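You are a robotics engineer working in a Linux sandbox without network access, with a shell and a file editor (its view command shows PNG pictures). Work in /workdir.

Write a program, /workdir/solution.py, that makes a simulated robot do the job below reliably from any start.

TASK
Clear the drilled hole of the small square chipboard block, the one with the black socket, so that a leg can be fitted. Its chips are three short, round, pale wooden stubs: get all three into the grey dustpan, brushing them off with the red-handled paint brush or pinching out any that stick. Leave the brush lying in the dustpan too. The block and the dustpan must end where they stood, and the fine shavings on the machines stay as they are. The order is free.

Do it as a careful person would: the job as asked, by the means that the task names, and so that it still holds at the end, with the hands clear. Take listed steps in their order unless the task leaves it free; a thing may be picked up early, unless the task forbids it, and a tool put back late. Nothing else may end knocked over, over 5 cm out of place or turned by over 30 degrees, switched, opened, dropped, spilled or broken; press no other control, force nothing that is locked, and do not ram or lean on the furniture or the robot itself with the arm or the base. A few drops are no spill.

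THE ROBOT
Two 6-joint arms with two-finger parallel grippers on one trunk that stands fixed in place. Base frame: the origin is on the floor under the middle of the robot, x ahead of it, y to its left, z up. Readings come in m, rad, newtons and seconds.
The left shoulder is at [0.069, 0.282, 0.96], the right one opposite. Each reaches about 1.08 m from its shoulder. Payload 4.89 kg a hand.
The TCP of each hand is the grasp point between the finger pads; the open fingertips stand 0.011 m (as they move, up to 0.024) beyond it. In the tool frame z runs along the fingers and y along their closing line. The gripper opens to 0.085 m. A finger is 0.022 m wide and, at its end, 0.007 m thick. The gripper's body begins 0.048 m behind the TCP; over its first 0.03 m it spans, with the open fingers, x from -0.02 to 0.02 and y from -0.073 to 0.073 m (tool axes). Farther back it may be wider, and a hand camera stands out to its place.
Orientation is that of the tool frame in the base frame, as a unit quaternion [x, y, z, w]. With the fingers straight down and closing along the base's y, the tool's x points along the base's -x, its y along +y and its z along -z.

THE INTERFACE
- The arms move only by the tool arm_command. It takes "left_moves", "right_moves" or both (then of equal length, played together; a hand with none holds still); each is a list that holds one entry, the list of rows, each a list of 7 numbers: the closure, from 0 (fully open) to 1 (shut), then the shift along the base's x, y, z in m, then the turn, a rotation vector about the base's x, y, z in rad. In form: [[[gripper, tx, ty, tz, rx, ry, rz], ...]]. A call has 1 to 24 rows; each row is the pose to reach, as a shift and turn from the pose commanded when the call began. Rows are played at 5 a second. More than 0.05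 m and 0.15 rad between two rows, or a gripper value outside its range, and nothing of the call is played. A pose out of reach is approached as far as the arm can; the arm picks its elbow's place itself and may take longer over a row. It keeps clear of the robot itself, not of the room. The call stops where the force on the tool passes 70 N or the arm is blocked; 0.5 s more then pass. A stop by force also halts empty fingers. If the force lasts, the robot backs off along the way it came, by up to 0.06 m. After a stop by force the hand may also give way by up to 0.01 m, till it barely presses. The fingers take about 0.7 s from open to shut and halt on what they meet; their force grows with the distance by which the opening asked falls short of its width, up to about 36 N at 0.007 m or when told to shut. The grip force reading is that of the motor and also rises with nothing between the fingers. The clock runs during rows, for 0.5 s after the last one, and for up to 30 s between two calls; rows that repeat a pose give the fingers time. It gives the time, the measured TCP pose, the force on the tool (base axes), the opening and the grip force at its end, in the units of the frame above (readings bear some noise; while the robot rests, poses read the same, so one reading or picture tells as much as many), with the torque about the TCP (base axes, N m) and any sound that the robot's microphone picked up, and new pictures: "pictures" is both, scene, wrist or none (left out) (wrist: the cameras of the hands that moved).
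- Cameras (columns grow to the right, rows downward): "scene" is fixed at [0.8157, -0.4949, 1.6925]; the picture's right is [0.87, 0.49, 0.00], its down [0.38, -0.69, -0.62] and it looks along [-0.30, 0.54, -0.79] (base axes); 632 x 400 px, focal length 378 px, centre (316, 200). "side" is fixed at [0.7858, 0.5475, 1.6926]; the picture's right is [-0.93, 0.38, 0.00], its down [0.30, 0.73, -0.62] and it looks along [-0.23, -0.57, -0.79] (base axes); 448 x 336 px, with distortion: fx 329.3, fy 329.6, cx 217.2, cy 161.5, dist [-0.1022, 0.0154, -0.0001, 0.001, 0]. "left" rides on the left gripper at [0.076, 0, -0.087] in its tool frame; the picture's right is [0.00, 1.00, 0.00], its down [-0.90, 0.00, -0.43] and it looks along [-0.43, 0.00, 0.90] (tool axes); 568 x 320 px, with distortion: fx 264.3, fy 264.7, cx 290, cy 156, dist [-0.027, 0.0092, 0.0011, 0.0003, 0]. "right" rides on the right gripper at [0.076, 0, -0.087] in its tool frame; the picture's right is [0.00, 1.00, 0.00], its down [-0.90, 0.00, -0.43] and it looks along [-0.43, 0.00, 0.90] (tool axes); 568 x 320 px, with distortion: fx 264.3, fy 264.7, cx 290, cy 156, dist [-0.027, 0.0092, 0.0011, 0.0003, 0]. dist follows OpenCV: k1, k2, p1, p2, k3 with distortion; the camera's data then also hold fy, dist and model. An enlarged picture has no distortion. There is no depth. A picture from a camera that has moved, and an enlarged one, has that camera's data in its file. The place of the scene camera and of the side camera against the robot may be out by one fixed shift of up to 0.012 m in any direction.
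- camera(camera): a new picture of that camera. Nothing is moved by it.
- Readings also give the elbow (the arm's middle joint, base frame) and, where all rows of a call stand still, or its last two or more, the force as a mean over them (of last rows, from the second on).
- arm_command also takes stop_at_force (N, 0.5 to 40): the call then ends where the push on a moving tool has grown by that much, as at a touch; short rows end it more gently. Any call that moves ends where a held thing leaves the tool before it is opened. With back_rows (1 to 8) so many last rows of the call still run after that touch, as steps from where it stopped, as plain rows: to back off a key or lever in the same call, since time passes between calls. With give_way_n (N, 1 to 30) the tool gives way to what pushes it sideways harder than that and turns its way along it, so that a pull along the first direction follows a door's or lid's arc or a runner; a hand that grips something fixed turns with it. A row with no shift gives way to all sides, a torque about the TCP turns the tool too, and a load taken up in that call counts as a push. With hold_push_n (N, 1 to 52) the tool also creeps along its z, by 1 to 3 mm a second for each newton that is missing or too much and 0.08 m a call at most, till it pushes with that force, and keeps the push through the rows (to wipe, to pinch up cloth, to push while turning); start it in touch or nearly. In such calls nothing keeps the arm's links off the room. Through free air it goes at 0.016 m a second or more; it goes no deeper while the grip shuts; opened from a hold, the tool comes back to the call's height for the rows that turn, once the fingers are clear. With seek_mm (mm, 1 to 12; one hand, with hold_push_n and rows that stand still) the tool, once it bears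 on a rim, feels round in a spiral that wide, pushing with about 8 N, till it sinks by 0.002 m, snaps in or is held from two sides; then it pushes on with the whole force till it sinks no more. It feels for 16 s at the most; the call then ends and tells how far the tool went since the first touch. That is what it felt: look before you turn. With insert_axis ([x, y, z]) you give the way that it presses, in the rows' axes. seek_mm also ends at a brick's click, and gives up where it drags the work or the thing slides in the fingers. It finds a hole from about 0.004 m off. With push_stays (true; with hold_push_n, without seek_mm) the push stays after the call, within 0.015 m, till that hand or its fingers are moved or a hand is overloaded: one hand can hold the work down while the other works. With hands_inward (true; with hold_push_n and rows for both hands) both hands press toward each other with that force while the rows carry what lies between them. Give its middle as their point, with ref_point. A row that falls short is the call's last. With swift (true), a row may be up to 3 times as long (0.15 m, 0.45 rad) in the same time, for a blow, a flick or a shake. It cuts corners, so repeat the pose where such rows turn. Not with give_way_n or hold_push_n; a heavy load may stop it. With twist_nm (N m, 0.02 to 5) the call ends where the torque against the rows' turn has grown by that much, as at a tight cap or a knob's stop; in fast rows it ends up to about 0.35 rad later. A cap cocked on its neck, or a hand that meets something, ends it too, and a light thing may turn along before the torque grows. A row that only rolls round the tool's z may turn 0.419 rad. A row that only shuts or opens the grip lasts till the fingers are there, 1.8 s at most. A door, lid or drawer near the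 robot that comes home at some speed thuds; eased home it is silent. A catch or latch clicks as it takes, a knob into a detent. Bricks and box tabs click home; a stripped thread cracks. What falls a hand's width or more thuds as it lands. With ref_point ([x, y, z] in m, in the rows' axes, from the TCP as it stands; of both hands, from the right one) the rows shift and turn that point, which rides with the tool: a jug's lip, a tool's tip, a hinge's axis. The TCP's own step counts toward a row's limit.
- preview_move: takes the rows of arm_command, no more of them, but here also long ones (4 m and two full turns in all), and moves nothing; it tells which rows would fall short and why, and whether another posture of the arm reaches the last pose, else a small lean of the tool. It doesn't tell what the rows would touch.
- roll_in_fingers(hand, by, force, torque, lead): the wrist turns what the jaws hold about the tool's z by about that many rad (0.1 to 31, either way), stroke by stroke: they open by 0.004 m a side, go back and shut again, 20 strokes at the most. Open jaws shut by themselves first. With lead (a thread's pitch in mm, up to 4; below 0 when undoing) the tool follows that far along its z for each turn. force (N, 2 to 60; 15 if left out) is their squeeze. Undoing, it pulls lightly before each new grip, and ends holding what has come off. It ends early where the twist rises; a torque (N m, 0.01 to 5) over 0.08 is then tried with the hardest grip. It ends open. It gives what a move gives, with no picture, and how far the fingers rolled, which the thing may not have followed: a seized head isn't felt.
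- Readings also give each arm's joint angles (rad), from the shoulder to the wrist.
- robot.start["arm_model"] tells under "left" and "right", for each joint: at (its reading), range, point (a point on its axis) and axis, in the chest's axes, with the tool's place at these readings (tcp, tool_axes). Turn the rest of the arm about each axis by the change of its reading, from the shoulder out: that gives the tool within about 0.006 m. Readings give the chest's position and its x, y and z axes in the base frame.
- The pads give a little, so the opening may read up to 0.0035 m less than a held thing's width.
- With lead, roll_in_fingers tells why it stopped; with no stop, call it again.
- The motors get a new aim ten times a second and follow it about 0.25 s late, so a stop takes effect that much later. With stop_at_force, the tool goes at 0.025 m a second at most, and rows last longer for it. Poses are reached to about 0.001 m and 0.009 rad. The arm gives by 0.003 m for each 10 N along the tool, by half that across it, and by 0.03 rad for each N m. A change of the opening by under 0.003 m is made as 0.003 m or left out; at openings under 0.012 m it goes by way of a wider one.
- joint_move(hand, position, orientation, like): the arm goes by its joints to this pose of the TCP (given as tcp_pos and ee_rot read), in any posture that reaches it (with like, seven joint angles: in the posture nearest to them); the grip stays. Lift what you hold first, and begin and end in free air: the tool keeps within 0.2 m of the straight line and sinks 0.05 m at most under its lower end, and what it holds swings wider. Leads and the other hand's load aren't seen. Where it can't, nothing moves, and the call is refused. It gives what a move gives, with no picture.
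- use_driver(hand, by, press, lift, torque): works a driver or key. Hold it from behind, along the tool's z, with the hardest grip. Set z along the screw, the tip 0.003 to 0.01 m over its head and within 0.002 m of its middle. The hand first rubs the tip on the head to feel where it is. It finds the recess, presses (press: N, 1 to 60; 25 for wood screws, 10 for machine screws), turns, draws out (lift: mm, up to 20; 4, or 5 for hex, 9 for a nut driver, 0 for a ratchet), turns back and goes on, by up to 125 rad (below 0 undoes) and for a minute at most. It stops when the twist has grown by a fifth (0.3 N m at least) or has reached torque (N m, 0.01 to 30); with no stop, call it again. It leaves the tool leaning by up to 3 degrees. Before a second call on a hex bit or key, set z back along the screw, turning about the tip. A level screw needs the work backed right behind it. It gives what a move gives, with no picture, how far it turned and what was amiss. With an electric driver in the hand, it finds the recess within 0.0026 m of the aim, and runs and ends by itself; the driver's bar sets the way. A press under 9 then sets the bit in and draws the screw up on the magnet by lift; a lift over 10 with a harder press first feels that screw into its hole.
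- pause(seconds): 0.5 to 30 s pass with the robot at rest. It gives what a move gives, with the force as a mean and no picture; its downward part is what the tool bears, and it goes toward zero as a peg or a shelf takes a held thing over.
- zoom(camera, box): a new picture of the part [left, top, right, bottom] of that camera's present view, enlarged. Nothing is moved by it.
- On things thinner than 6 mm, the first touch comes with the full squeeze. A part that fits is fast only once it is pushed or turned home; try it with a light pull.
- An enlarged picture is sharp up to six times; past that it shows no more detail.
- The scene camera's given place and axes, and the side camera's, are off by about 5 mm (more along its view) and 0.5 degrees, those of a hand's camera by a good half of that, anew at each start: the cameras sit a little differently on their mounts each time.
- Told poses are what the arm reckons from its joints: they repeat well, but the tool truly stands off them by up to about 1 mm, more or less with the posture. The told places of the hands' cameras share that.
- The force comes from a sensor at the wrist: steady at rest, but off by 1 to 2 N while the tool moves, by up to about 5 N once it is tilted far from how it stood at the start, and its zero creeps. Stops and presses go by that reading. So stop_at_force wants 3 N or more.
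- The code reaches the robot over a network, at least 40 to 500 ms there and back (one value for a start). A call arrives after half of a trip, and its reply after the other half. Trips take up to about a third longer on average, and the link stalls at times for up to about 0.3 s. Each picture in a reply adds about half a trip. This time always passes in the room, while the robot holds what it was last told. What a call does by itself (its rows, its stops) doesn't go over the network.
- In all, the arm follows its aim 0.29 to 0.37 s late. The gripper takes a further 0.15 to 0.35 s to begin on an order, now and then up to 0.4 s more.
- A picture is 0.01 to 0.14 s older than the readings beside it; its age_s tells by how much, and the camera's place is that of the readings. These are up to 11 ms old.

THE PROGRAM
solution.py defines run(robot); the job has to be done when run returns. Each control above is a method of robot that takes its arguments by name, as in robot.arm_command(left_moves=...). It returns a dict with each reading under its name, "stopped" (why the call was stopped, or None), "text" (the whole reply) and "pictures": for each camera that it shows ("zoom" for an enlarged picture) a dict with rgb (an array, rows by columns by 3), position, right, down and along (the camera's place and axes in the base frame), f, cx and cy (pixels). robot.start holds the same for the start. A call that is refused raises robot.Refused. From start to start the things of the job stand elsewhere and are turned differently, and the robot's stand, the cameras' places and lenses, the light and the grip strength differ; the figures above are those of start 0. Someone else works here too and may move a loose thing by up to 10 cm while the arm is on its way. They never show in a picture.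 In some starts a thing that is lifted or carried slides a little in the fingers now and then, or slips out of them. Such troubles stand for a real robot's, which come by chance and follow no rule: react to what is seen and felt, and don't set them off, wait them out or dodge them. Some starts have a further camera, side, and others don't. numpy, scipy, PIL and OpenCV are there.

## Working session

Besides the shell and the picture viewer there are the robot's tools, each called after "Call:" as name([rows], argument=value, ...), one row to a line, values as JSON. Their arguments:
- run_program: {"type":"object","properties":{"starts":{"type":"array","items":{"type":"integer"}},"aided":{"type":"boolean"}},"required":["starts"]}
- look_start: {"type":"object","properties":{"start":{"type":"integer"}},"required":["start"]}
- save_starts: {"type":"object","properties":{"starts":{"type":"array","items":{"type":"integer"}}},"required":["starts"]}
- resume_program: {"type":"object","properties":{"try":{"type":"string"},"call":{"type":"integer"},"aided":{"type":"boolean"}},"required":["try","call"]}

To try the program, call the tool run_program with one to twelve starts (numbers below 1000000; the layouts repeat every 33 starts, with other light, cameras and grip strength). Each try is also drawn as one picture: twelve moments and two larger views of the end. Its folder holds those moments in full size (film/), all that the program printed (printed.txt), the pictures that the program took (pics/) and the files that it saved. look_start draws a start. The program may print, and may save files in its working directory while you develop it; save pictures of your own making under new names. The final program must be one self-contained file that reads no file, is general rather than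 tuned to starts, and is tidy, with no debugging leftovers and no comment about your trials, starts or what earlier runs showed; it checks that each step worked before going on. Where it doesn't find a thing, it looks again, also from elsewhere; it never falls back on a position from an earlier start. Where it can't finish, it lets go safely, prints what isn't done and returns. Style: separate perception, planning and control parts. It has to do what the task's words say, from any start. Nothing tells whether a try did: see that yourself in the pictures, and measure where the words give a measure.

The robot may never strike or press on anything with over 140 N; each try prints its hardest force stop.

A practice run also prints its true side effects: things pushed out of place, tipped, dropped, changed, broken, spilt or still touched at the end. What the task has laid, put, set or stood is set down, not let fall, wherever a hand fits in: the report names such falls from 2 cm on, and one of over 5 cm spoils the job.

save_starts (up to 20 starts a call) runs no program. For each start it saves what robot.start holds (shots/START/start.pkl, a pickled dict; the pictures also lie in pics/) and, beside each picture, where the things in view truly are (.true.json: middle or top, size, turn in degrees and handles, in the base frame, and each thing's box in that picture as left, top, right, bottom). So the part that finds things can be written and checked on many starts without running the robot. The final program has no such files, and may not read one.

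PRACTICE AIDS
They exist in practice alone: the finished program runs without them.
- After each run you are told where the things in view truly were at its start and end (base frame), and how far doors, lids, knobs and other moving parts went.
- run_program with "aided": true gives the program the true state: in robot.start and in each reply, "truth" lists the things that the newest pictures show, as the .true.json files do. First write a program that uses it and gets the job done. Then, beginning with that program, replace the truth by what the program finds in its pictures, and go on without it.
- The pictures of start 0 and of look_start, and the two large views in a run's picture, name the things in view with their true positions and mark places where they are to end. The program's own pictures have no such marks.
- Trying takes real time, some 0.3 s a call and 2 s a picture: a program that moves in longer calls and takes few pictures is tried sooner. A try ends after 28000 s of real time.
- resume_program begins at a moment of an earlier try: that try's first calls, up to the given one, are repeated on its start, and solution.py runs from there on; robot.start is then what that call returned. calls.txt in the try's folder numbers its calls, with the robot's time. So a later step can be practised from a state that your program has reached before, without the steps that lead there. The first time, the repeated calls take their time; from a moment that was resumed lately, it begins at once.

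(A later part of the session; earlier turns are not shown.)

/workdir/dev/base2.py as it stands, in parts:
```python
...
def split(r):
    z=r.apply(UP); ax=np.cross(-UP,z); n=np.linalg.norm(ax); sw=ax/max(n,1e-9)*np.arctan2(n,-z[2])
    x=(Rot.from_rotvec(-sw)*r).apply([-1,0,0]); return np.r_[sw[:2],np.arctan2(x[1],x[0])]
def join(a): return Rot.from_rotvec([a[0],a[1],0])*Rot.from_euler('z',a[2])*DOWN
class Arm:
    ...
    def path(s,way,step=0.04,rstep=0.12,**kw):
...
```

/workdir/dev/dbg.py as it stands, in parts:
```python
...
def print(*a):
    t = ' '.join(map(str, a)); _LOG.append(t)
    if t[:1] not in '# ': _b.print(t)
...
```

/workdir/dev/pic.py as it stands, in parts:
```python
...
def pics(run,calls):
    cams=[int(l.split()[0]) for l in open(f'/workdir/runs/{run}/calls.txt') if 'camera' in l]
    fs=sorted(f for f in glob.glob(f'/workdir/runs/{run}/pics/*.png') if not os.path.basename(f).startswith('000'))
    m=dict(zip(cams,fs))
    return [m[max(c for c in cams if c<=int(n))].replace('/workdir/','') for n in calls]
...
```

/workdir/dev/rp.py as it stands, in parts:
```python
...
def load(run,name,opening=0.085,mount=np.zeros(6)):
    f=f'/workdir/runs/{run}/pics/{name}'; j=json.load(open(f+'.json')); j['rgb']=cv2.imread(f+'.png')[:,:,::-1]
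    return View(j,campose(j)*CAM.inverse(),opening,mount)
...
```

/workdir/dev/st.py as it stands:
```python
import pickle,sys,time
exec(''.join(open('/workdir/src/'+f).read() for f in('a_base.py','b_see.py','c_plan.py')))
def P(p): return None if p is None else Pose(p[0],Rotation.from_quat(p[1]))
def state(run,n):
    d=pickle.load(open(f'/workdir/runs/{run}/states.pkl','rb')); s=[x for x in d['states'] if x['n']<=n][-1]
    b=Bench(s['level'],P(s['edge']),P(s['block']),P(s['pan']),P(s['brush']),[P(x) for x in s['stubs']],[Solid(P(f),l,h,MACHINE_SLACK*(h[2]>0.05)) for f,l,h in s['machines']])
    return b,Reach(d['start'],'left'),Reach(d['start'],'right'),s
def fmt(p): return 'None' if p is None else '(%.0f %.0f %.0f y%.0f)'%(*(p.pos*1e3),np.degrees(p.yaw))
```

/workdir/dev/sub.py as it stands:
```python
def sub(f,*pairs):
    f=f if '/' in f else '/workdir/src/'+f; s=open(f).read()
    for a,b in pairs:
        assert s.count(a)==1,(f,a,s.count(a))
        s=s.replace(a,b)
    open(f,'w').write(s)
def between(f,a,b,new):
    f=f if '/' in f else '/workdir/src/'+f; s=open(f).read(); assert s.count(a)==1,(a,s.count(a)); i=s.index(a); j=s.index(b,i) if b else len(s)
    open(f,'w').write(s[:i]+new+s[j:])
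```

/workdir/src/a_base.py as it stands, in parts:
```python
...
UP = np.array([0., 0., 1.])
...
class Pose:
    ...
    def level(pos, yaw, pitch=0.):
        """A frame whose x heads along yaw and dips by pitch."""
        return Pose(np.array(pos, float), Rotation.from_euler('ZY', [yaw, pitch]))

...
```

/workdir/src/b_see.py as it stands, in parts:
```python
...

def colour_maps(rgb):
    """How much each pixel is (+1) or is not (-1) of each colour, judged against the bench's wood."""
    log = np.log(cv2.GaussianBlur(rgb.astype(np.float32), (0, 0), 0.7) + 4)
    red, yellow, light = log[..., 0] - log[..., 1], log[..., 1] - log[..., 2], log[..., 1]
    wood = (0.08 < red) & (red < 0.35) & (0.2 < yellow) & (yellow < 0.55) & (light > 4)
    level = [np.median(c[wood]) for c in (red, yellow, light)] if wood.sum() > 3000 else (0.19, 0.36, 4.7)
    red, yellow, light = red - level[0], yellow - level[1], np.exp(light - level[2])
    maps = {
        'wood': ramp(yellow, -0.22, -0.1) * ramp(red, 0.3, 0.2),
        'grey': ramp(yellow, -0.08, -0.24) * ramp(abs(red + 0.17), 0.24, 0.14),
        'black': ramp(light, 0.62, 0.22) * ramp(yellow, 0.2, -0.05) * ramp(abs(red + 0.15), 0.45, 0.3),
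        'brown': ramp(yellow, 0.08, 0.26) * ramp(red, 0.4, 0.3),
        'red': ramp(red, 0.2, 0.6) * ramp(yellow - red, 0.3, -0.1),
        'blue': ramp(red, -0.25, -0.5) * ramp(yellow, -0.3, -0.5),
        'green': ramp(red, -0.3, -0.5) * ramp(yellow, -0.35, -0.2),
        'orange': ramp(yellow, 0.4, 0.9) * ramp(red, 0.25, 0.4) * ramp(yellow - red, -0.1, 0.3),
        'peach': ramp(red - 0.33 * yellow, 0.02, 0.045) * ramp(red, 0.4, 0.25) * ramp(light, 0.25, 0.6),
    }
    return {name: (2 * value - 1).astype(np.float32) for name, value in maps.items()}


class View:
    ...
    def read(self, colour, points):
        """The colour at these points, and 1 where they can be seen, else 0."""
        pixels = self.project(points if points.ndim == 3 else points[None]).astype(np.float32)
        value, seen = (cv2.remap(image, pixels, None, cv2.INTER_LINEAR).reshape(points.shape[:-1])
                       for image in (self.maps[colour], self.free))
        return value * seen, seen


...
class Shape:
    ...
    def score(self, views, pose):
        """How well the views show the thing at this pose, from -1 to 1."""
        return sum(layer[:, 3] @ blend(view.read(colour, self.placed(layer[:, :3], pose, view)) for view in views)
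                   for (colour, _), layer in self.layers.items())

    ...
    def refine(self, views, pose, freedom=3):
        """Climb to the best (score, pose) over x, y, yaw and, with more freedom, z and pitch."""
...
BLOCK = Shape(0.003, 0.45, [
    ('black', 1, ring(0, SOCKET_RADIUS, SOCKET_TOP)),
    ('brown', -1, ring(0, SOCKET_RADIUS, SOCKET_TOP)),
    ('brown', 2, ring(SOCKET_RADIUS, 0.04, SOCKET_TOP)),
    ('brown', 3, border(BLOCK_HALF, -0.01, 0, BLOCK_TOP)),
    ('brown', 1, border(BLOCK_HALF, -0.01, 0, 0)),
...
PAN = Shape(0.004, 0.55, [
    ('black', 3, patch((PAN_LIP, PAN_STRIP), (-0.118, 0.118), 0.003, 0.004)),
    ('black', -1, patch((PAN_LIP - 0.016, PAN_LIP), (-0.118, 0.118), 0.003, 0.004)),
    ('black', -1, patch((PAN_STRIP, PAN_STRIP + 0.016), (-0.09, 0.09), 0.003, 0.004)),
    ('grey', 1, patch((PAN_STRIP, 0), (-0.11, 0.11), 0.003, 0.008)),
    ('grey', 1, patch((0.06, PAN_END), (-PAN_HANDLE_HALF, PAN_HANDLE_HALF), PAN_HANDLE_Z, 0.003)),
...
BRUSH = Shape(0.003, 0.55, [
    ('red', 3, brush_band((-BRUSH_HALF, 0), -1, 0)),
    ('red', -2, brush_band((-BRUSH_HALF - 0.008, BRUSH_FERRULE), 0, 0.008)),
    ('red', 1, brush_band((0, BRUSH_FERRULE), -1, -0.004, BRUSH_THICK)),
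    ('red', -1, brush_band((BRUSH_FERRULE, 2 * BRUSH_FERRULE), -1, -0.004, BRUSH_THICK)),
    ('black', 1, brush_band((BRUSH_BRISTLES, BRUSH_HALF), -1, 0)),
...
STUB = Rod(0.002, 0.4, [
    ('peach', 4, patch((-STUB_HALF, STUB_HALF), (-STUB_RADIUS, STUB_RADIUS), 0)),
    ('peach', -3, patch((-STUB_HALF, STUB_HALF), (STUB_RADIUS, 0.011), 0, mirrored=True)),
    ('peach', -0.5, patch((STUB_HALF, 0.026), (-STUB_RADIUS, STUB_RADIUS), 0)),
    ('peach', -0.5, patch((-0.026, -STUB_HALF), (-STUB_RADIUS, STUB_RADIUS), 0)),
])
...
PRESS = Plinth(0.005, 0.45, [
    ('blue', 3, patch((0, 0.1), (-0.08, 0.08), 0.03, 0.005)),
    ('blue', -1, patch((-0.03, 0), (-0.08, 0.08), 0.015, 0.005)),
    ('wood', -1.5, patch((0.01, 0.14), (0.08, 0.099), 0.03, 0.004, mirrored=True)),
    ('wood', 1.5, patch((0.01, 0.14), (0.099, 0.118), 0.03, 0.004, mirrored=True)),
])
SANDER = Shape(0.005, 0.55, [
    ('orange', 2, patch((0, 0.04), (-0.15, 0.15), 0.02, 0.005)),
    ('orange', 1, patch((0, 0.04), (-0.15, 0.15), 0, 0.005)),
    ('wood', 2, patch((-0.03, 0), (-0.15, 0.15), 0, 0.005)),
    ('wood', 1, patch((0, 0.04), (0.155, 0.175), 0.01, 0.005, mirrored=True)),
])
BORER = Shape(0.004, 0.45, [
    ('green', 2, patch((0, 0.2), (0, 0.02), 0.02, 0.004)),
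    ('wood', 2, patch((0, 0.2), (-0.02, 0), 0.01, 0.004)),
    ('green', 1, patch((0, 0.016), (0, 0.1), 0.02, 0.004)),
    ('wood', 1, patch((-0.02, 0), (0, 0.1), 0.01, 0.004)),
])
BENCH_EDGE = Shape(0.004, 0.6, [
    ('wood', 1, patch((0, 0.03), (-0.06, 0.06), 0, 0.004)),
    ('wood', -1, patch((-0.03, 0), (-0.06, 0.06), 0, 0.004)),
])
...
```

```bash
cd /workdir; cp -r src /tmp/src_v4; cat > dev/cm.py <<'E'
exec(open('/workdir/dev/st.py').read()); exec(open('/workdir/dev/rp.py').read())
sys.path.insert(0,'/workdir/dev'); from pic import pics
OLD={}; exec(''.join(open('/tmp/src_v4/'+f).read() for f in('a_base.py','b_see.py')),OLD)
def tpose(t,n):
    c=np.array(t['centre']); y=np.radians(t['yaw'])
    if n=='block': return Pose.level((*c[:2],0.9),y+np.pi/2)
    if n=='dustpan': return Pose.level((*c[:2],0.9),y+np.pi)
    if n=='brush': return Pose.level(c-0.008*UP,y)
    return Pose.level(c,y)
def cases(pat):
    for d in sorted(glob.glob('/workdir/runs/'+pat)):
        if not os.path.exists(d+'/states.pkl'): continue
        run=os.path.basename(d); D=pickle.load(open(d+'/states.pkl','rb'))['states']; cams=[int(l.split()[0]) for l in open(d+'/calls.txt') if 'camera' in l]; last=0; k=0
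        for s in D:
            if s['name'] in('survey_left','survey_right','inspect'):
                calls=[c for c in cams if last<c<=s['n']]; side=s['name']=='survey_right'
                k+=1
                if (len(calls)<=4 or s['name']=='survey_left') and k in(1,2,4,5):
                    calls=calls[-3:] if s['name']!='inspect' else calls
                    yield run,s,[load(run,os.path.basename(f)[:-4],mount=s['mounts'][side]) for f in pics(run,calls)]
            last=s['n']
def old(v):
    o=copy.copy(v); o.maps=OLD['colour_maps'](v.rgb); return o
E
cat > /tmp/t.py <<'E'
exec(open('/workdir/dev/cm.py').read())
import collections
R=collections.defaultdict(list)
for run,s,vs in cases('0[23][178]*'):
    os_=[old(v) for v in vs]; b=state(run,s['n'])[0]
    items=[('pan',PAN,b.pan),('brush',BRUSH,b.brush)] if s['name']!='survey_left' else [('edge',BENCH_EDGE,b.edge),('borer',BORER,b.machines[0].frame if b.machines else None)]
    if s['name']=='survey_right': items+=[('press',PRESS,b.machines[-9].frame),('sander',SANDER,b.machines[-1].frame)]
    else: items+=[('block',BLOCK,b.block)]+[('stub',STUB,x) for x in b.stubs]
    for n,sh,p in items:
        if p is not None: R[s['name'][-5:],n].append((sh.score(os_,p),sh.score(vs,p),run,s['n']))
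for k,r in sorted(R.items()):
    a=np.array([x[:2] for x in r]); i=a[:,1].argmin()
    print(k,len(r),'old min %.2f p10 %.2f med %.2f'%tuple(np.percentile(a[:,0],[0,10,50])),'new min %.2f p10 %.2f med %.2f'%tuple(np.percentile(a[:,1],[0,10,50])),r[i][2:])
for run,B in (('031_start30',(0.82,0.313,0.9)),('031_start32',(0.77,0.36,0.9))):
    vs=[load(run,os.path.basename(f)[:-4]) for f in sorted(glob.glob(f'/workdir/runs/{run}/pics/0*_left.png'))[1:]]
    print(run,*['%.2f>%.2f'%(BLOCK.refine([old(v)],Pose.level(B,0),4).score,BLOCK.refine([v],Pose.level(B,0),4).score) for v in vs])
E
python3 - <<'E'
import sys; sys.path.insert(0,'dev')
from sub import *
between('b_see.py','def colour_maps(','    maps = {','''def against_wood(colours):
    """Colours, as redness, yellowness and lightness, less those of the bare wood near by, which sheen makes paler."""
    red, yellow, light = cv2.split(colours)
    wood = (0.05 < red) & (red < 0.35) & (0.17 < yellow) & (yellow < 0.55) & (light > 4)
    colours = colours - np.float32(np.median(colours[wood], axis=0) if wood.sum() > 3000 else (0.17, 0.33, 4.8))
    red, yellow, light = cv2.split(colours)
    sheen = np.maximum(light, 0)
    wood = np.float32((abs(red + 0.15 * sheen) < 0.04) & (abs(yellow + 0.45 * sheen) < 0.08) & (light > -0.4))[..., None]
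    total, share = (cv2.stackBlur(image, (181, 181)).reshape(image.shape) for image in (colours * wood, wood))
    return colours - total / (share + 0.03)


def colour_maps(rgb):
    """How much each pixel is (+1) or is not (-1) of each colour, judged against the bench's wood."""
    r, g, b = cv2.split(np.log(cv2.GaussianBlur(rgb.astype(np.float32), (0, 0), 0.7) + 4))
    red, yellow, light = cv2.split(against_wood(cv2.merge([r - g, g - b, g])))
    light = np.exp(light)
''')
sub('b_see.py',("cv2.stackBlur(image, (181, 181))","cv2.GaussianBlur(image, (0, 0), 35)"))
E
time python3 /tmp/t.py
```

```text
('_left', 'block') 26 old min 0.62 p10 0.64 med 0.67 new min 0.63 p10 0.64 med 0.68 ('031_start20', 16)
('_left', 'borer') 26 old min 0.62 p10 0.70 med 0.74 new min 0.62 p10 0.70 med 0.74 ('031_start22', 16)
('_left', 'edge') 26 old min 0.94 p10 0.96 med 0.97 new min 0.84 p10 0.90 med 0.97 ('028_start5', 16)
('_left', 'stub') 78 old min 0.60 p10 0.69 med 0.80 new min 0.60 p10 0.68 med 0.80 ('028_start13', 16)
('right', 'brush') 26 old min 0.60 p10 0.63 med 0.83 new min 0.60 p10 0.64 med 0.84 ('028_start31', 23)
('right', 'pan') 26 old min 0.67 p10 0.69 med 0.71 new min 0.68 p10 0.70 med 0.71 ('031_start21', 23)
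('right', 'press') 26 old min 0.78 p10 0.93 med 0.96 new min 0.78 p10 0.92 med 0.95 ('027_start6', 23)
('right', 'sander') 26 old min 0.70 p10 0.80 med 0.86 new min 0.70 p10 0.80 med 0.87 ('028_start8', 23)
('spect', 'block') 50 old min 0.54 p10 0.57 med 0.63 new min 0.56 p10 0.57 med 0.63 ('031_start20', 61)
('spect', 'brush') 50 old min 0.73 p10 0.77 med 0.79 new min 0.73 p10 0.76 med 0.79 ('031_start18', 63)
('spect', 'pan') 50 old min 0.75 p10 0.76 med 0.78 new min 0.75 p10 0.76 med 0.79 ('031_start21', 61)
('spect', 'stub') 150 old min 0.60 p10 0.71 med 0.82 new min 0.60 p10 0.70 med 0.82 ('028_start8', 85)
031_start30 0.29>0.57 0.41>0.62 0.21>0.27 0.20>0.27 0.14>0.54
031_start32 0.27>0.51 0.40>0.65 0.37>0.55 0.27>0.53 0.19>0.52
real	0m28.596s
user	0m28.095s
sys	0m0.345s
```

```bash
cd /workdir; ls; wc -l src/*; cat dev/build.sh; awk 'length>120 {print FILENAME": "FNR}' src/*.py
```

```text
dev
pics
runs
shots
solution.py
src
start0
summ.py
summ2.py
  255 src/a_base.py
  420 src/b_see.py
  458 src/c_plan.py
  453 src/d_do.py
 1586 total
#!/bin/bash
cd /workdir
{ cat src/a_base.py; echo; cat src/b_see.py; echo; cat src/c_plan.py; echo; cat src/d_do.py; for f in "$@"; do cat dev/$f.py; done; } > solution.py
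python3 -c "import solution" && rm -rf __pycache__
src/b_see.py: 24
```

```bash
cd /workdir; cat src/a_base.py src/b_see.py
```

```text
"""Clear three wooden stubs off the socket block into the dustpan and leave the brush in it too.

The right hand lays the brush in the dustpan. The left hand slides the pan round until its lip
meets the block, takes the brush and sweeps the stubs in, lays the brush down, pinches out any
stub that is left, and slides the pan back.
"""
import copy
import itertools
from collections import namedtuple
from contextlib import suppress
from dataclasses import dataclass, field, replace

import cv2
import numpy as np
from scipy.optimize import least_squares, minimize
from scipy.spatial.transform import Rotation

# --------------------------------------------------------------------------------------------
# Sizes of the things, in m, each in its own frame with z from the surface that it stands on
# --------------------------------------------------------------------------------------------

BLOCK_HALF, BLOCK_TOP = (0.055, 0.06), 0.018
SOCKET_RADIUS, SOCKET_TOP = 0.021, 0.034
STUB_COUNT, STUB_HALF, STUB_RADIUS = 3, 0.02, 0.005
STUB_SIZE = np.array([STUB_HALF, STUB_RADIUS, STUB_RADIUS])

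# The pan's x runs from the lip to the end of the handle.
PAN_LIP, PAN_STRIP, PAN_BACK, PAN_END = -0.1715, -0.127, 0.042, 0.1715
PAN_HALF, PAN_FLOOR, PAN_WALL = 0.1215, 0.005, 0.06
PAN_HANDLE_HALF, PAN_HANDLE_Z = 0.0108, 0.049

# The brush's x runs from the end of the handle to the tip; the profile holds (x, half width).
BRUSH_HALF, BRUSH_THICK, BRUSH_FERRULE, BRUSH_BRISTLES = 0.11, 0.016, 0.015, 0.054
BRUSH_PROFILE = np.array([(-0.11, 0.003), (-0.105, 0.009), (-0.095, 0.0135), (-0.08, 0.015),
                          (-0.06, 0.0135), (-0.045, 0.011), (-0.03, 0.01), (-0.02, 0.012),
                          (-0.01, 0.017), (0, 0.021), (0.018, 0.0245), (0.11, 0.0255)])

JAW_OPEN = 0.085
HAND_CAMERA = np.array([0.076, 0, -0.087])
UP = np.array([0., 0., 1.])


class Trouble(Exception):
    """A step could not be done."""


class NoWay(Trouble):
    """No plan was found for a step."""


# --------------------------------------------------------------------------------------------
# Geometry
# --------------------------------------------------------------------------------------------

def wrap(angle):
    return (angle + np.pi) % (2 * np.pi) - np.pi


def heading(angle):
    return np.array([np.cos(angle), np.sin(angle), 0.])


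def lattice(*axes):
    """All points with one coordinate from each of the axes."""
    return np.stack(np.meshgrid(*axes, indexing='ij'), -1).reshape(-1, len(axes)).astype(float)


def spread(low, high, step):
    """The middles of equal cells, each about a step long, that fill low..high."""
    count = max(1, round((high - low) / step))
    return low + (high - low) * (np.arange(count) + 0.5) / count


@dataclass(frozen=True, eq=False)
class Pose:
    pos: np.ndarray
    rot: Rotation

    @staticmethod
    def level(pos, yaw, pitch=0.):
        """A frame whose x heads along yaw and dips by pitch."""
        return Pose(np.array(pos, float), Rotation.from_euler('ZY', [yaw, pitch]))

    @property
    def axis(self):
        return self.rot.apply([1., 0., 0.])

    @property
    def yaw(self):
        side = self.rot.apply([0., 1., 0.])
        return np.arctan2(-side[0], side[1])

    @property
    def pitch(self):
        return np.arctan2(-self.axis[2], self.axis @ heading(self.yaw))

    def at(self, local):
        return self.pos + self.rot.apply(np.array(local, float))

    def local(self, points):
        return self.rot.inv().apply(np.asarray(points) - self.pos)

    def shifted(self, shift):
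        return replace(self, pos=self.pos + shift)

    def inverse(self):
        return Pose(self.local(np.zeros(3)), self.rot.inv())

    def __mul__(self, other):
        return Pose(self.at(other.pos), self.rot * other.rot)

    def near(self, other, distance, angle):
        return (np.linalg.norm(self.pos - other.pos) < distance
                and (self.rot * other.rot.inv()).magnitude() < angle)


def tool_pose(pos, yaw, lean=0., toward=0.):
    """The tool pointing down with its camera looking along yaw, then leaned to point toward a heading."""
    swing = Rotation.from_rotvec(lean * heading(toward - np.pi / 2))
    return Pose(np.array(pos, float), swing * Rotation.from_euler('ZY', [yaw, np.pi]))


def fingertip_reach(opening):
    """How far the fingertips, which swing on levers, stand beyond the TCP."""
    def lever(width):
        return np.sqrt(0.057 ** 2 - (width / 2 - 0.0065) ** 2)
    return 0.011 + lever(opening) - lever(JAW_OPEN)


def brush_half_width(x):
    return np.interp(x, *BRUSH_PROFILE.T)


@dataclass(frozen=True)
class Solid:
    """A box between two corners in a frame, with its upright edges grown by a rounding."""
    frame: Pose
    low: tuple
    high: tuple
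    rounding: float = 0.

    def distance(self, points):
        local = self.frame.local(points)
        out = np.maximum(self.low - local, local - self.high)
        flat = np.hypot(*np.maximum(out[:, :2], 0).T) + np.minimum(out[:, :2].max(axis=1), 0) - self.rounding
        up = out[:, 2]
        return np.hypot(np.maximum(flat, 0), np.maximum(up, 0)) + np.minimum(np.maximum(flat, up), 0)


def clearance(balls, solids):
    """The least gap between balls, given as rows of x, y, z and radius, and solids."""
    return min(((solid.distance(balls[:, :3]) - balls[:, 3]).min() for solid in solids), default=np.inf)


def balls(points, radius=0.):
    return np.c_[points, np.full(len(points), radius)]


PRESS_BOXES = [((0, -0.1, 0), (0.25, 0.1, 0.032)), ((0.1, -0.03, 0), (0.25, 0.03, 0.3)),
               ((0.095, -0.07, 0.13), (0.25, 0.045, 0.31)), ((0.11, -0.07, 0.3), (0.19, -0.04, 0.44)),
               ((0.055, -0.078, 0.42), (0.135, -0.032, 0.57))]
SANDER_BOXES = [((0, -0.15, 0), (0.35, 0.15, 0.022)), ((0.04, -0.115, 0), (0.35, 0.115, 0.15)),
                ((0.003, -0.15, 0.135), (0.145, 0.15, 0.157)), ((0.145, -0.135, 0.1), (0.35, 0.135, 0.29))]
BORER_BOXES = [((0, 0, 0), (0.45, 0.5, 0.028)), ((0.02, 0.02, 0), (0.45, 0.48, 0.07)),
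               ((0.29, 0, 0), (0.45, 0.5, 0.16)), ((0.22, 0.16, 0), (0.45, 0.34, 0.6)),
               ((0.09, 0.15, 0.5), (0.45, 0.2, 0.66))]
PAN_BOXES = [((0.03, -0.118, 0), (PAN_BACK + 0.004, 0.118, PAN_WALL + 0.004)),
             ((PAN_BACK, -PAN_HANDLE_HALF, 0.04), (PAN_END, PAN_HANDLE_HALF, 0.06))] + [
    ((x, min(0.113 * side, 0.123 * side), 0), (PAN_BACK, max(0.113 * side, 0.123 * side), top))
    for x, top in ((-0.16, 0.017), (-0.12, 0.032), (-0.08, 0.047), (-0.04, 0.062)) for side in (-1, 1)]


@dataclass
class Bench:
    """What is known of the bench and of the things on it."""
    level: float = None
    edge: Pose = None
    block: Pose = None
    pan: Pose = None
    brush: Pose = None
    stubs: list = field(default_factory=list)
    machines: list = field(default_factory=list)
    failed_grips: list = field(default_factory=list)

    def support(self, points):
        """The height over the bench of what a small thing would rest on at each point; NaN where it cannot lie."""
        height = np.where(self.edge.local(points)[:, 0] > 0.012, 0, np.nan)
        for machine in self.machines:
            height[machine.distance(points) < 0.001] = np.nan
        if self.pan is not None:
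            height[in_pan(self.pan, points, 0, PAN_LIP)] = PAN_FLOOR
        on_block = np.abs(self.block.local(points)[:, :2])
        height[(on_block < BLOCK_HALF).all(axis=1)] = BLOCK_TOP
        height[np.hypot(*on_block.T) < SOCKET_RADIUS] = SOCKET_TOP
        return height

    def slab(self):
        """The bench's top; all the room under its level while the edge is not known."""
        return Solid(self.edge or Pose.level((0, 0, self.level), 0), (0, -3, -1), (3, 3, 0))

    def pan_floor(self):
        return Solid(self.pan, (PAN_STRIP - 0.01, -PAN_HALF, 0), (PAN_BACK, PAN_HALF, PAN_FLOOR))

    def solids(self, but=()):
        """Everything that a hand has to keep clear of, but for the things given."""
        parts = [(self.block, (-BLOCK_HALF[0], -BLOCK_HALF[1], 0), (*BLOCK_HALF, BLOCK_TOP)),
                 (self.block, (0, 0, 0), (0, 0, SOCKET_TOP), SOCKET_RADIUS),
                 (self.brush, (-BRUSH_HALF, -0.015, 0), (0, 0.015, BRUSH_THICK)),
                 (self.brush, (-0.01, -0.0255, 0), (BRUSH_HALF, 0.0255, BRUSH_THICK))]
        parts += [(self.pan, *box) for box in PAN_BOXES]
        parts += [(stub, -STUB_SIZE, STUB_SIZE) for stub in self.stubs]
        return self.machines + [Solid(*part) for part in parts
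                                if part[0] is not None and part[0] not in but]

    def move_pan(self, pose):
        """Note that the pan has been slid to a pose, and with it what lies in it."""
        pan = Pose.level(np.r_[pose.pos[:2], self.level], pose.yaw)
        self.brush, *self.stubs = (pan * self.pan.inverse() * thing
                                   if thing and in_pan(self.pan, thing.pos[None], 0, PAN_LIP)[0] else thing
                                   for thing in [self.brush, *self.stubs])
        self.pan = pan
        return self

    def stray_stubs(self, front=PAN_STRIP + STUB_HALF + 0.005):
        """The stubs that do not lie in the pan behind a line, by default one that keeps them off its sloping lip."""
        return [stub for stub in self.stubs
                if not in_pan(self.pan, stub.pos[None], 0.003, front)[0] or stub.pos[2] > self.level + 0.04]

    def gathered_stubs(self):
        strays = self.stray_stubs()
        return [stub for stub in self.stubs if stub not in strays]

    def note_stubs(self, seen):
        """Note the stubs now seen; one that lay in the pan and is seen nowhere lies hidden there."""
        before, self.stubs = self.gathered_stubs(), seen
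        hidden = min(len(before) - len(self.gathered_stubs()), STUB_COUNT - len(seen))
        before.sort(key=lambda stub: -min((np.linalg.norm(stub.pos - other.pos) for other in seen), default=0))
        self.stubs = seen + before[:max(hidden, 0)]

    def failures_near(self, tool):
        """How many grips have failed about this pose of the tool, and how many just at it."""
        return [sum(tool.near(failed, *within) for failed in self.failed_grips)
                for within in ((0.025, np.pi), (0.004, 0.15))]

    def brush_in_pan(self):
        return (self.brush is not None and abs(self.brush.pitch) < 0.2
                and in_pan(self.pan, self.brush.pos[None], 0.027, PAN_STRIP)[0]
                and in_pan(self.pan, self.brush.at([(-0.1, 0, 0), (0.1, 0, 0)]), 0, PAN_LIP).all())


def in_pan(pan, points, margin, front):
    """Which points lie over the pan's floor behind a front line, with a margin to that line and the sides."""
    x, y = pan.local(points)[:, :2].T
    return (front + margin < x) & (x < PAN_BACK) & (np.abs(y) < PAN_HALF - margin)


# --------------------------------------------------------------------------------------------
# Perception
# --------------------------------------------------------------------------------------------

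Match = namedtuple('Match', 'score pose')


def best_match(matches):
    return max(matches, key=lambda match: match.score)


def ramp(value, low, high):
    return np.clip((value - low) / (high - low), 0, 1)


def against_wood(colours):
    """Colours, as redness, yellowness and lightness, less those of the bare wood near by, which sheen makes paler."""
    red, yellow, light = cv2.split(colours)
    wood = (0.05 < red) & (red < 0.35) & (0.17 < yellow) & (yellow < 0.55) & (light > 4)
    colours = colours - np.float32(np.median(colours[wood], axis=0) if wood.sum() > 3000 else (0.17, 0.33, 4.8))
    red, yellow, light = cv2.split(colours)
    sheen = np.maximum(light, 0)
    wood = np.float32((abs(red + 0.15 * sheen) < 0.04) & (abs(yellow + 0.45 * sheen) < 0.08) & (light > -0.4))[..., None]
    total, share = (cv2.GaussianBlur(image, (0, 0), 35).reshape(image.shape) for image in (colours * wood, wood))
    return colours - total / (share + 0.03)


def colour_maps(rgb):
    """How much each pixel is (+1) or is not (-1) of each colour, judged against the bench's wood."""
    r, g, b = cv2.split(np.log(cv2.GaussianBlur(rgb.astype(np.float32), (0, 0), 0.7) + 4))
    red, yellow, light = cv2.split(against_wood(cv2.merge([r - g, g - b, g])))
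    light = np.exp(light)
    maps = {
        'wood': ramp(yellow, -0.22, -0.1) * ramp(red, 0.3, 0.2),
        'grey': ramp(yellow, -0.08, -0.24) * ramp(abs(red + 0.17), 0.24, 0.14),
        'black': ramp(light, 0.62, 0.22) * ramp(yellow, 0.2, -0.05) * ramp(abs(red + 0.15), 0.45, 0.3),
        'brown': ramp(yellow, 0.08, 0.26) * ramp(red, 0.4, 0.3),
        'red': ramp(red, 0.2, 0.6) * ramp(yellow - red, 0.3, -0.1),
        'blue': ramp(red, -0.25, -0.5) * ramp(yellow, -0.3, -0.5),
        'green': ramp(red, -0.3, -0.5) * ramp(yellow, -0.35, -0.2),
        'orange': ramp(yellow, 0.4, 0.9) * ramp(red, 0.25, 0.4) * ramp(yellow - red, -0.1, 0.3),
        'peach': ramp(red - 0.33 * yellow, 0.02, 0.045) * ramp(red, 0.4, 0.25) * ramp(light, 0.25, 0.6),
    }
    return {name: (2 * value - 1).astype(np.float32) for name, value in maps.items()}


class View:
    """A hand camera's picture with its geometry; `free` marks the pixels that the hand leaves clear."""

    def __init__(self, picture, tool, opening, mount):
        self.rgb = picture['rgb']
        axes = np.array([picture['right'], picture['down'], picture['along']])
        self.told = Pose(np.array(picture['position'], float), Rotation.from_matrix(axes.T))
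        self.focal = np.array([picture['f'], picture.get('fy', picture['f'])])
        self.centre = np.array([picture['cx'], picture['cy']]) - 0.5
        self.lens = np.array(picture.get('dist', np.zeros(5)), float)
        self.set_mount(mount)
        self.maps = colour_maps(self.rgb)
        self.free = np.ones(self.rgb.shape[:2], np.float32)
        inner, tip = opening / 2, fingertip_reach(opening)
        for side in (-1, 1):
            finger = lattice((-0.014, 0.014), (inner - 0.003, inner + 0.017), (tip + 0.003, tip - 0.04))
            knuckle = np.vstack([lattice((-0.02, 0.02), (inner - 0.012, inner + 0.028), (tip - 0.033, -0.06)),
                                 lattice((-0.02, 0.02), [0.078], [-0.06])])
            for part in (finger, knuckle):
                self.fill(self.free, tool.at(part * (1, side, 1)), 0)

    def set_mount(self, mount):
        """Correct the told place of the camera by a shift and a turn in its own axes."""
        self.pos = self.told.at(mount[:3])
        self.axes = (self.told.rot * Rotation.from_rotvec(mount[3:])).as_matrix()

    def fill(self, image, points, value):
        cv2.fillConvexPoly(image, cv2.convexHull(np.rint(self.project(points)).astype(np.int32)), value)

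    def without(self, colour, points):
        """A copy of this view in which a colour counts as rather absent within the outline of these points."""
        other = copy.copy(self)
        other.maps = {**self.maps, colour: self.maps[colour].copy()}
        self.fill(other.maps[colour], points, -0.5)
< truncated lines 337-385 >
            layers.setdefault((colour, points[0, 2]), []).append(np.c_[points, weights])
        self.layers = {key: np.vstack(parts) for key, parts in layers.items()}

    def placed(self, points, pose, view):
        return pose.at(points)

    def score(self, views, pose):
        """How well the views show the thing at this pose, from -1 to 1."""
        return sum(layer[:, 3] @ blend(view.read(colour, self.placed(layer[:, :3], pose, view)) for view in views)
                   for (colour, _), layer in self.layers.items())

    def shown(self, view, pose):
        """Whether what this view can show of the thing is at this pose."""
        visible = sum(np.abs(layer[:, 3]) @ view.read(colour, self.placed(layer[:, :3], pose, view))[1]
                      for (colour, _), layer in self.layers.items())
        return self.score([view], pose) >= 0.35 * visible

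    def search(self, views, centre, reach, yaws, misfit=None):
        """The best pose on a coarse grid about the centre, on the centre's level."""
        rim = int(self.size / self.step) + 2
        grid = level_grid(centre, reach + rim * self.step, self.step, centre[2])
        images = {(colour, z): blend(view.read(colour, grid + z * UP) for view in views) for colour, z in self.layers}
        places = grid[rim:-rim, rim:-rim].reshape(-1, 3)
        barred = 0 if misfit is None else 2 * (misfit(places) > 0)
        best = (-np.inf, None)
        for yaw in yaws:
            scores = -barred
            for key, layer in self.layers.items():
                template = np.zeros((2 * rim + 1, 2 * rim + 1), np.float32)
                cells = np.rint(Rotation.from_euler('z', yaw).apply(layer[:, :3])[:, :2] / self.step).astype(int)
                np.add.at(template, tuple(cells.T + rim), layer[:, 3])
                scores = scores + cv2.matchTemplate(images[key], template, cv2.TM_CCORR).ravel()
            if scores.max() > best[0]:
                best = (scores.max(), Pose.level(places[scores.argmax()], yaw))
        return best[1]

    def refine(self, views, pose, freedom=3):
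        """Climb to the best (score, pose) over x, y, yaw and, with more freedom, z and pitch."""
        start = np.array([*pose.pos[:2], pose.yaw, pose.pos[2], pose.pitch])
        scale = self.step * np.array([1, 1, 1 / self.size, 1, 1 / self.size])

        def moved(steps):
            x, y, yaw, z, pitch = start + scale * np.pad(steps, (0, 5 - freedom))
            return Pose.level((x, y, z), yaw, pitch)

        steps = np.zeros(freedom)
        for _ in range(2):
            simplex = steps + np.vstack([np.zeros(freedom), np.eye(freedom)])
            result = minimize(lambda s: -self.score(views, moved(s)), steps, method='Nelder-Mead',
                              options={'initial_simplex': simplex, 'xatol': 0.05, 'fatol': 1e-3})
            steps = result.x
        return Match(-result.fun, moved(steps))

    def match(self, views, centre, reach, yaws, misfit=None):
        """The best (score, pose) about the centre; misfit tells how much less each place is to score."""
        score, pose = self.refine(views, self.search(views, centre, reach, yaws, misfit), 3 if len(yaws) > 1 else 2)
        return Match(score - (misfit(pose.pos[None])[0] if misfit else 0), pose)

    def find(self, views, centre, reach, yaws):
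        """The thing's pose on the centre's level, or None."""
        score, pose = self.match(views, centre, reach, yaws)
        return pose if score > self.least_score else None


class Rod(Shape):
    """A round thing, which shows the same outline to every view."""

    def placed(self, points, pose, view):
        across = np.cross(pose.axis, pose.pos - view.pos)
        return pose.pos + points[:, :2] @ np.array([pose.axis, across / np.linalg.norm(across)])


class Plinth(Shape):
    """A low box, whose outline runs along the foot of a side that faces the view and along its top elsewhere."""

    def placed(self, points, pose, view):
        side = points[:, 1]
        facing = (np.abs(side) > 0.08) & ((pose.local(view.pos)[1] - side) * side > 0)
        return pose.at(points - np.outer(points[:, 2] * facing, UP))


def patch(x, y, z, step=0.002, mirrored=False):
    points = lattice(spread(*x, step), spread(*y, step), [z])
    return np.vstack([points, points * (1, -1, 1)]) if mirrored else points


def ring(inner, outer, z):
    points = patch((-outer, outer), (-outer, outer), z, 0.0015)
    radius = np.hypot(points[:, 0], points[:, 1])
    return points[(inner <= radius) & (radius <= outer)]


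def border(half, inner, outer, z):
    """The band between two offsets of a rectangle's outline."""
    points = patch((-half[0] - outer, half[0] + outer), (-half[1] - outer, half[1] + outer), z)
    return points[(np.abs(points[:, :2]) - half).max(axis=1) >= inner]


def brush_band(x, inner, outer, z=0.65 * BRUSH_THICK):
    """The band between two offsets of the brush's outline."""
    points = patch(x, (-0.04, 0.04), z)
    offset = np.abs(points[:, 1]) - brush_half_width(points[:, 0])
    offset = np.maximum(offset, np.abs(points[:, 0]) - BRUSH_HALF)
    return points[(inner <= offset) & (offset <= outer)]


BLOCK = Shape(0.003, 0.45, [
    ('black', 1, ring(0, SOCKET_RADIUS, SOCKET_TOP)),
    ('brown', -1, ring(0, SOCKET_RADIUS, SOCKET_TOP)),
    ('brown', 2, ring(SOCKET_RADIUS, 0.04, SOCKET_TOP)),
    ('brown', 3, border(BLOCK_HALF, -0.01, 0, BLOCK_TOP)),
    ('brown', 1, border(BLOCK_HALF, -0.01, 0, 0)),
    ('brown', -3, border(BLOCK_HALF, 0, 0.01, BLOCK_TOP)),
    ('wood', 2, border(BLOCK_HALF, 0, 0.01, BLOCK_TOP)),
])
PAN = Shape(0.004, 0.55, [
    ('black', 3, patch((PAN_LIP, PAN_STRIP), (-0.118, 0.118), 0.003, 0.004)),
    ('black', -1, patch((PAN_LIP - 0.016, PAN_LIP), (-0.118, 0.118), 0.003, 0.004)),
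    ('black', -1, patch((PAN_STRIP, PAN_STRIP + 0.016), (-0.09, 0.09), 0.003, 0.004)),
    ('grey', 1, patch((PAN_STRIP, 0), (-0.11, 0.11), 0.003, 0.008)),
    ('grey', 1, patch((0.06, PAN_END), (-PAN_HANDLE_HALF, PAN_HANDLE_HALF), PAN_HANDLE_Z, 0.003)),
    ('grey', -1, patch((0.08, PAN_END), (PAN_HANDLE_HALF, 0.022), PAN_HANDLE_Z, 0.003, mirrored=True)),
])
BRUSH = Shape(0.003, 0.55, [
    ('red', 3, brush_band((-BRUSH_HALF, 0), -1, 0)),
    ('red', -2, brush_band((-BRUSH_HALF - 0.008, BRUSH_FERRULE), 0, 0.008)),
    ('red', 1, brush_band((0, BRUSH_FERRULE), -1, -0.004, BRUSH_THICK)),
    ('red', -1, brush_band((BRUSH_FERRULE, 2 * BRUSH_FERRULE), -1, -0.004, BRUSH_THICK)),
    ('black', 1, brush_band((BRUSH_BRISTLES, BRUSH_HALF), -1, 0)),
    ('black', -0.5, brush_band((BRUSH_BRISTLES, BRUSH_HALF + 0.008), 0, 0.008)),
])
STUB = Rod(0.002, 0.4, [
    ('peach', 4, patch((-STUB_HALF, STUB_HALF), (-STUB_RADIUS, STUB_RADIUS), 0)),
    ('peach', -3, patch((-STUB_HALF, STUB_HALF), (STUB_RADIUS, 0.011), 0, mirrored=True)),
    ('peach', -0.5, patch((STUB_HALF, 0.026), (-STUB_RADIUS, STUB_RADIUS), 0)),
    ('peach', -0.5, patch((-0.026, -STUB_HALF), (-STUB_RADIUS, STUB_RADIUS), 0)),
])
# A machine's frame lies under its base's front edge: at the middle, for the borer at the corner.
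PRESS = Plinth(0.005, 0.45, [
    ('blue', 3, patch((0, 0.1), (-0.08, 0.08), 0.03, 0.005)),
    ('blue', -1, patch((-0.03, 0), (-0.08, 0.08), 0.015, 0.005)),
    ('wood', -1.5, patch((0.01, 0.14), (0.08, 0.099), 0.03, 0.004, mirrored=True)),
    ('wood', 1.5, patch((0.01, 0.14), (0.099, 0.118), 0.03, 0.004, mirrored=True)),
])
SANDER = Shape(0.005, 0.55, [
    ('orange', 2, patch((0, 0.04), (-0.15, 0.15), 0.02, 0.005)),
    ('orange', 1, patch((0, 0.04), (-0.15, 0.15), 0, 0.005)),
    ('wood', 2, patch((-0.03, 0), (-0.15, 0.15), 0, 0.005)),
    ('wood', 1, patch((0, 0.04), (0.155, 0.175), 0.01, 0.005, mirrored=True)),
])
BORER = Shape(0.004, 0.45, [
    ('green', 2, patch((0, 0.2), (0, 0.02), 0.02, 0.004)),
    ('wood', 2, patch((0, 0.2), (-0.02, 0), 0.01, 0.004)),
    ('green', 1, patch((0, 0.016), (0, 0.1), 0.02, 0.004)),
    ('wood', 1, patch((-0.02, 0), (0, 0.1), 0.01, 0.004)),
])
BENCH_EDGE = Shape(0.004, 0.6, [
    ('wood', 1, patch((0, 0.03), (-0.06, 0.06), 0, 0.004)),
    ('wood', -1, patch((-0.03, 0), (-0.06, 0.06), 0, 0.004)),
])

ANY_YAW = np.radians(np.arange(0, 360, 6))
HALF_TURN = np.radians(np.arange(0, 180, 10))
NEARLY_SQUARE = np.radians(np.arange(-9, 10, 3))
# The spots of grain share their errors, so together they count as this many independent ones.
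INDEPENDENT_SPOTS = 40
# The tall parts of a machine are taken as this much wider, for the error in its place.
MACHINE_SLACK = 0.008


def find_block_at_any_level(view):
    """The block's rough pose from one view, its distance judged by its size."""
    found = best_match(BLOCK.match([view], view.on_level([view.centre], z)[0], 0.35, HALF_TURN)
                       for z in view.pos[2] - np.arange(0.2, 0.6, 0.025))
    return found.pose if found.score > BLOCK.least_score else None


def find_brush(views, bench, centre, reach):
    """The brush's pose: flat on what lies under it, unless the views agree that it is propped up."""
    found = best_match(BRUSH.match(views, np.r_[centre[:2], bench.level + z], reach, ANY_YAW) for z in (0, 0.025))
    place = np.r_[found.pose.pos[:2], bench.level]
    place[2] += PAN_FLOOR * (bench.support(place[None])[0] == PAN_FLOOR)
    found = BRUSH.refine(views, Pose.level(place, found.pose.yaw))
    if len(views) > 1:
        score, pose = best_match(BRUSH.refine(views, found.pose.shifted(z * UP), 5) for z in (0, 0.025))
        if score > found.score + 0.03 and (pose.pos[2] > place[2] + 0.01 or abs(pose.pitch) > 0.14):
            found = Match(score, pose)
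    return found.pose if found.score > BRUSH.least_score else None


def find_stubs(views, bench, centre, reach):
    """The stubs' poses, the clearest first; each one found is blotted out of the views."""
    def misfit(places):
        gap = np.abs(places[:, 2] - STUB_RADIUS - bench.level - bench.support(places))
        return np.select([np.isnan(gap), gap > 0.001], [2, 0.2])

    stubs = []
    for _ in range(STUB_COUNT):
        found = best_match(STUB.match(views, np.r_[centre[:2], bench.level + z + STUB_RADIUS], reach, HALF_TURN, misfit)
                           for z in (0, PAN_FLOOR, BLOCK_TOP, SOCKET_TOP))
        if sum(view.read('peach', found.pose.pos[None])[1][0] for view in views) > 1.5:
            for pitch in (0, -0.5, 0.5, -1.1, 1.1):
                score, pose = STUB.refine(views, Pose.level(found.pose.pos, found.pose.yaw, pitch), 5)
                slope = abs(np.sin(pose.pitch))
                score -= 0.06 + 0.14 * slope
                if score > found.score and pose.pos[2] - STUB_HALF * slope > bench.level:
                    found = Match(score, pose)
        if found.score < STUB.least_score:
            break
        stubs.append(found.pose)
        outline = found.pose.at(lattice((-STUB_HALF, STUB_HALF), (-STUB_RADIUS, STUB_RADIUS), (-0.003, 0.003)))
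        views = [view.without('peach', outline) for view in views]
    return stubs


def find_block(views, bench):
    """The block's pose: the known one, unless the views clearly show it elsewhere."""
    found = BLOCK.match(views, bench.block.pos, 0.12, HALF_TURN)
    moved = found.score > max(BLOCK.least_score, BLOCK.score(views, bench.block) + 0.08)
    return found.pose if moved else bench.block


def find_machine(shape, boxes, views, bench, centre):
    """The solids of a machine that stands square to the bench's edge; none if the views do not show it."""
    pose = shape.find(views, centre, 0.4, [bench.edge.yaw])
    return [Solid(pose, low, high, MACHINE_SLACK * (high[2] > 0.05)) for low, high in boxes] if pose else []


def matching_spots(views, centre, reach, z, allowed):
    """Spots of wood grain on the level z that two views share, as (view, view, z, pixel, pixel)."""
    step, size, slack = 0.001, 12, 12
    wide = size + slack
    grid = level_grid(centre, reach + wide * step, step, z)
    flats = []
    for view in views:
        pixels = view.project(grid).astype(np.float32)
        light = np.log(cv2.remap(view.rgb.mean(axis=2).astype(np.float32), pixels, None, cv2.INTER_LINEAR) + 5)
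        texture = cv2.GaussianBlur(light, (0, 0), 1) - cv2.GaussianBlur(light, (0, 0), 4)
        wood = (view.read('wood', grid)[0] > 0).astype(np.float32)
        flats.append((texture, cv2.blur(wood, (2 * size + 1,) * 2) > 0.97, pixels))
    spots, cells = [], range(wide, len(grid) - wide, size)
    for (a, b), i, j in itertools.product(itertools.combinations(range(len(views)), 2), cells, cells):
        if not (flats[a][1][i, j] and flats[b][1][i, j] and allowed(grid[i, j])):
            continue
        fit = cv2.matchTemplate(flats[b][0][i - wide:i + wide + 1, j - wide:j + wide + 1],
                                flats[a][0][i - size:i + size + 1, j - size:j + size + 1], cv2.TM_CCOEFF_NORMED)
        u, v = np.unravel_index(fit.argmax(), fit.shape)
        if fit[u, v] < 0.65 or min(u, v) == 0 or max(u, v) == 2 * slack:
            continue
        before, after = fit[[u - 1, u], [v, v - 1]], fit[[u + 1, u], [v, v + 1]]
        bend = 2 * fit[u, v] - before - after
        if bend.min() > 0.03:
            shift = (np.array([u, v]) - slack + (after - before) / (2 * bend)) * step
            spots.append((a, b, z, *flats[a][2][i, j], *views[b].project(grid[i, j] + np.r_[shift, 0])))
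    return spots


def fit_mount(views, spots, known_level):
    """The camera's error on its mount, and that of the levels, under which the views agree on the spots."""
    if len(spots) < 12:
        return np.zeros(6), 0.
    spots = np.array(spots)
    pairs = {(a, b): spots[(spots[:, 0] == a) & (spots[:, 1] == b)] for a, b in spots[:, :2].astype(int)}
    likely = np.array([0.002, 0.002, 0.003, 0.004, 0.004, 0.004, 0 if known_level else 0.02])

    def gaps(guess):
        error = guess * likely
        for view in views:
            view.set_mount(error[:6])
        return np.vstack([views[b].project(views[a].on_level(own[:, 3:5], own[:, 2] + error[6])) - own[:, 5:]
                          for (a, b), own in pairs.items()])

    guess = np.zeros(7)
    for tolerance in (8, 4, 2, 1, 1):
        weights = 1 / (1 + (gaps(guess) ** 2).sum(axis=1, keepdims=True) / tolerance ** 2)
        weights *= np.sqrt(INDEPENDENT_SPOTS / (weights ** 2).sum())
        guess = least_squares(lambda g, weights=weights: np.r_[(weights * gaps(g)).ravel(), g], guess).x
    gaps(guess)
    return (guess * likely)[:6], (guess * likely)[6]


def calibrate(views, bench, centre, known_level=True):
    """Fit the camera's mount to the grain of the bench and of the block's top in these views."""
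    def from_block(spot):
        return np.abs(bench.block.local(spot)[:2]).max()

    spots = matching_spots(views, centre, 0.22, bench.level, lambda spot: from_block(spot) > 0.085)
    spots += matching_spots(views, bench.block.pos, 0.05, bench.level + BLOCK_TOP, lambda spot: from_block(spot) < 0.05)
    return fit_mount(views, spots, known_level)
```

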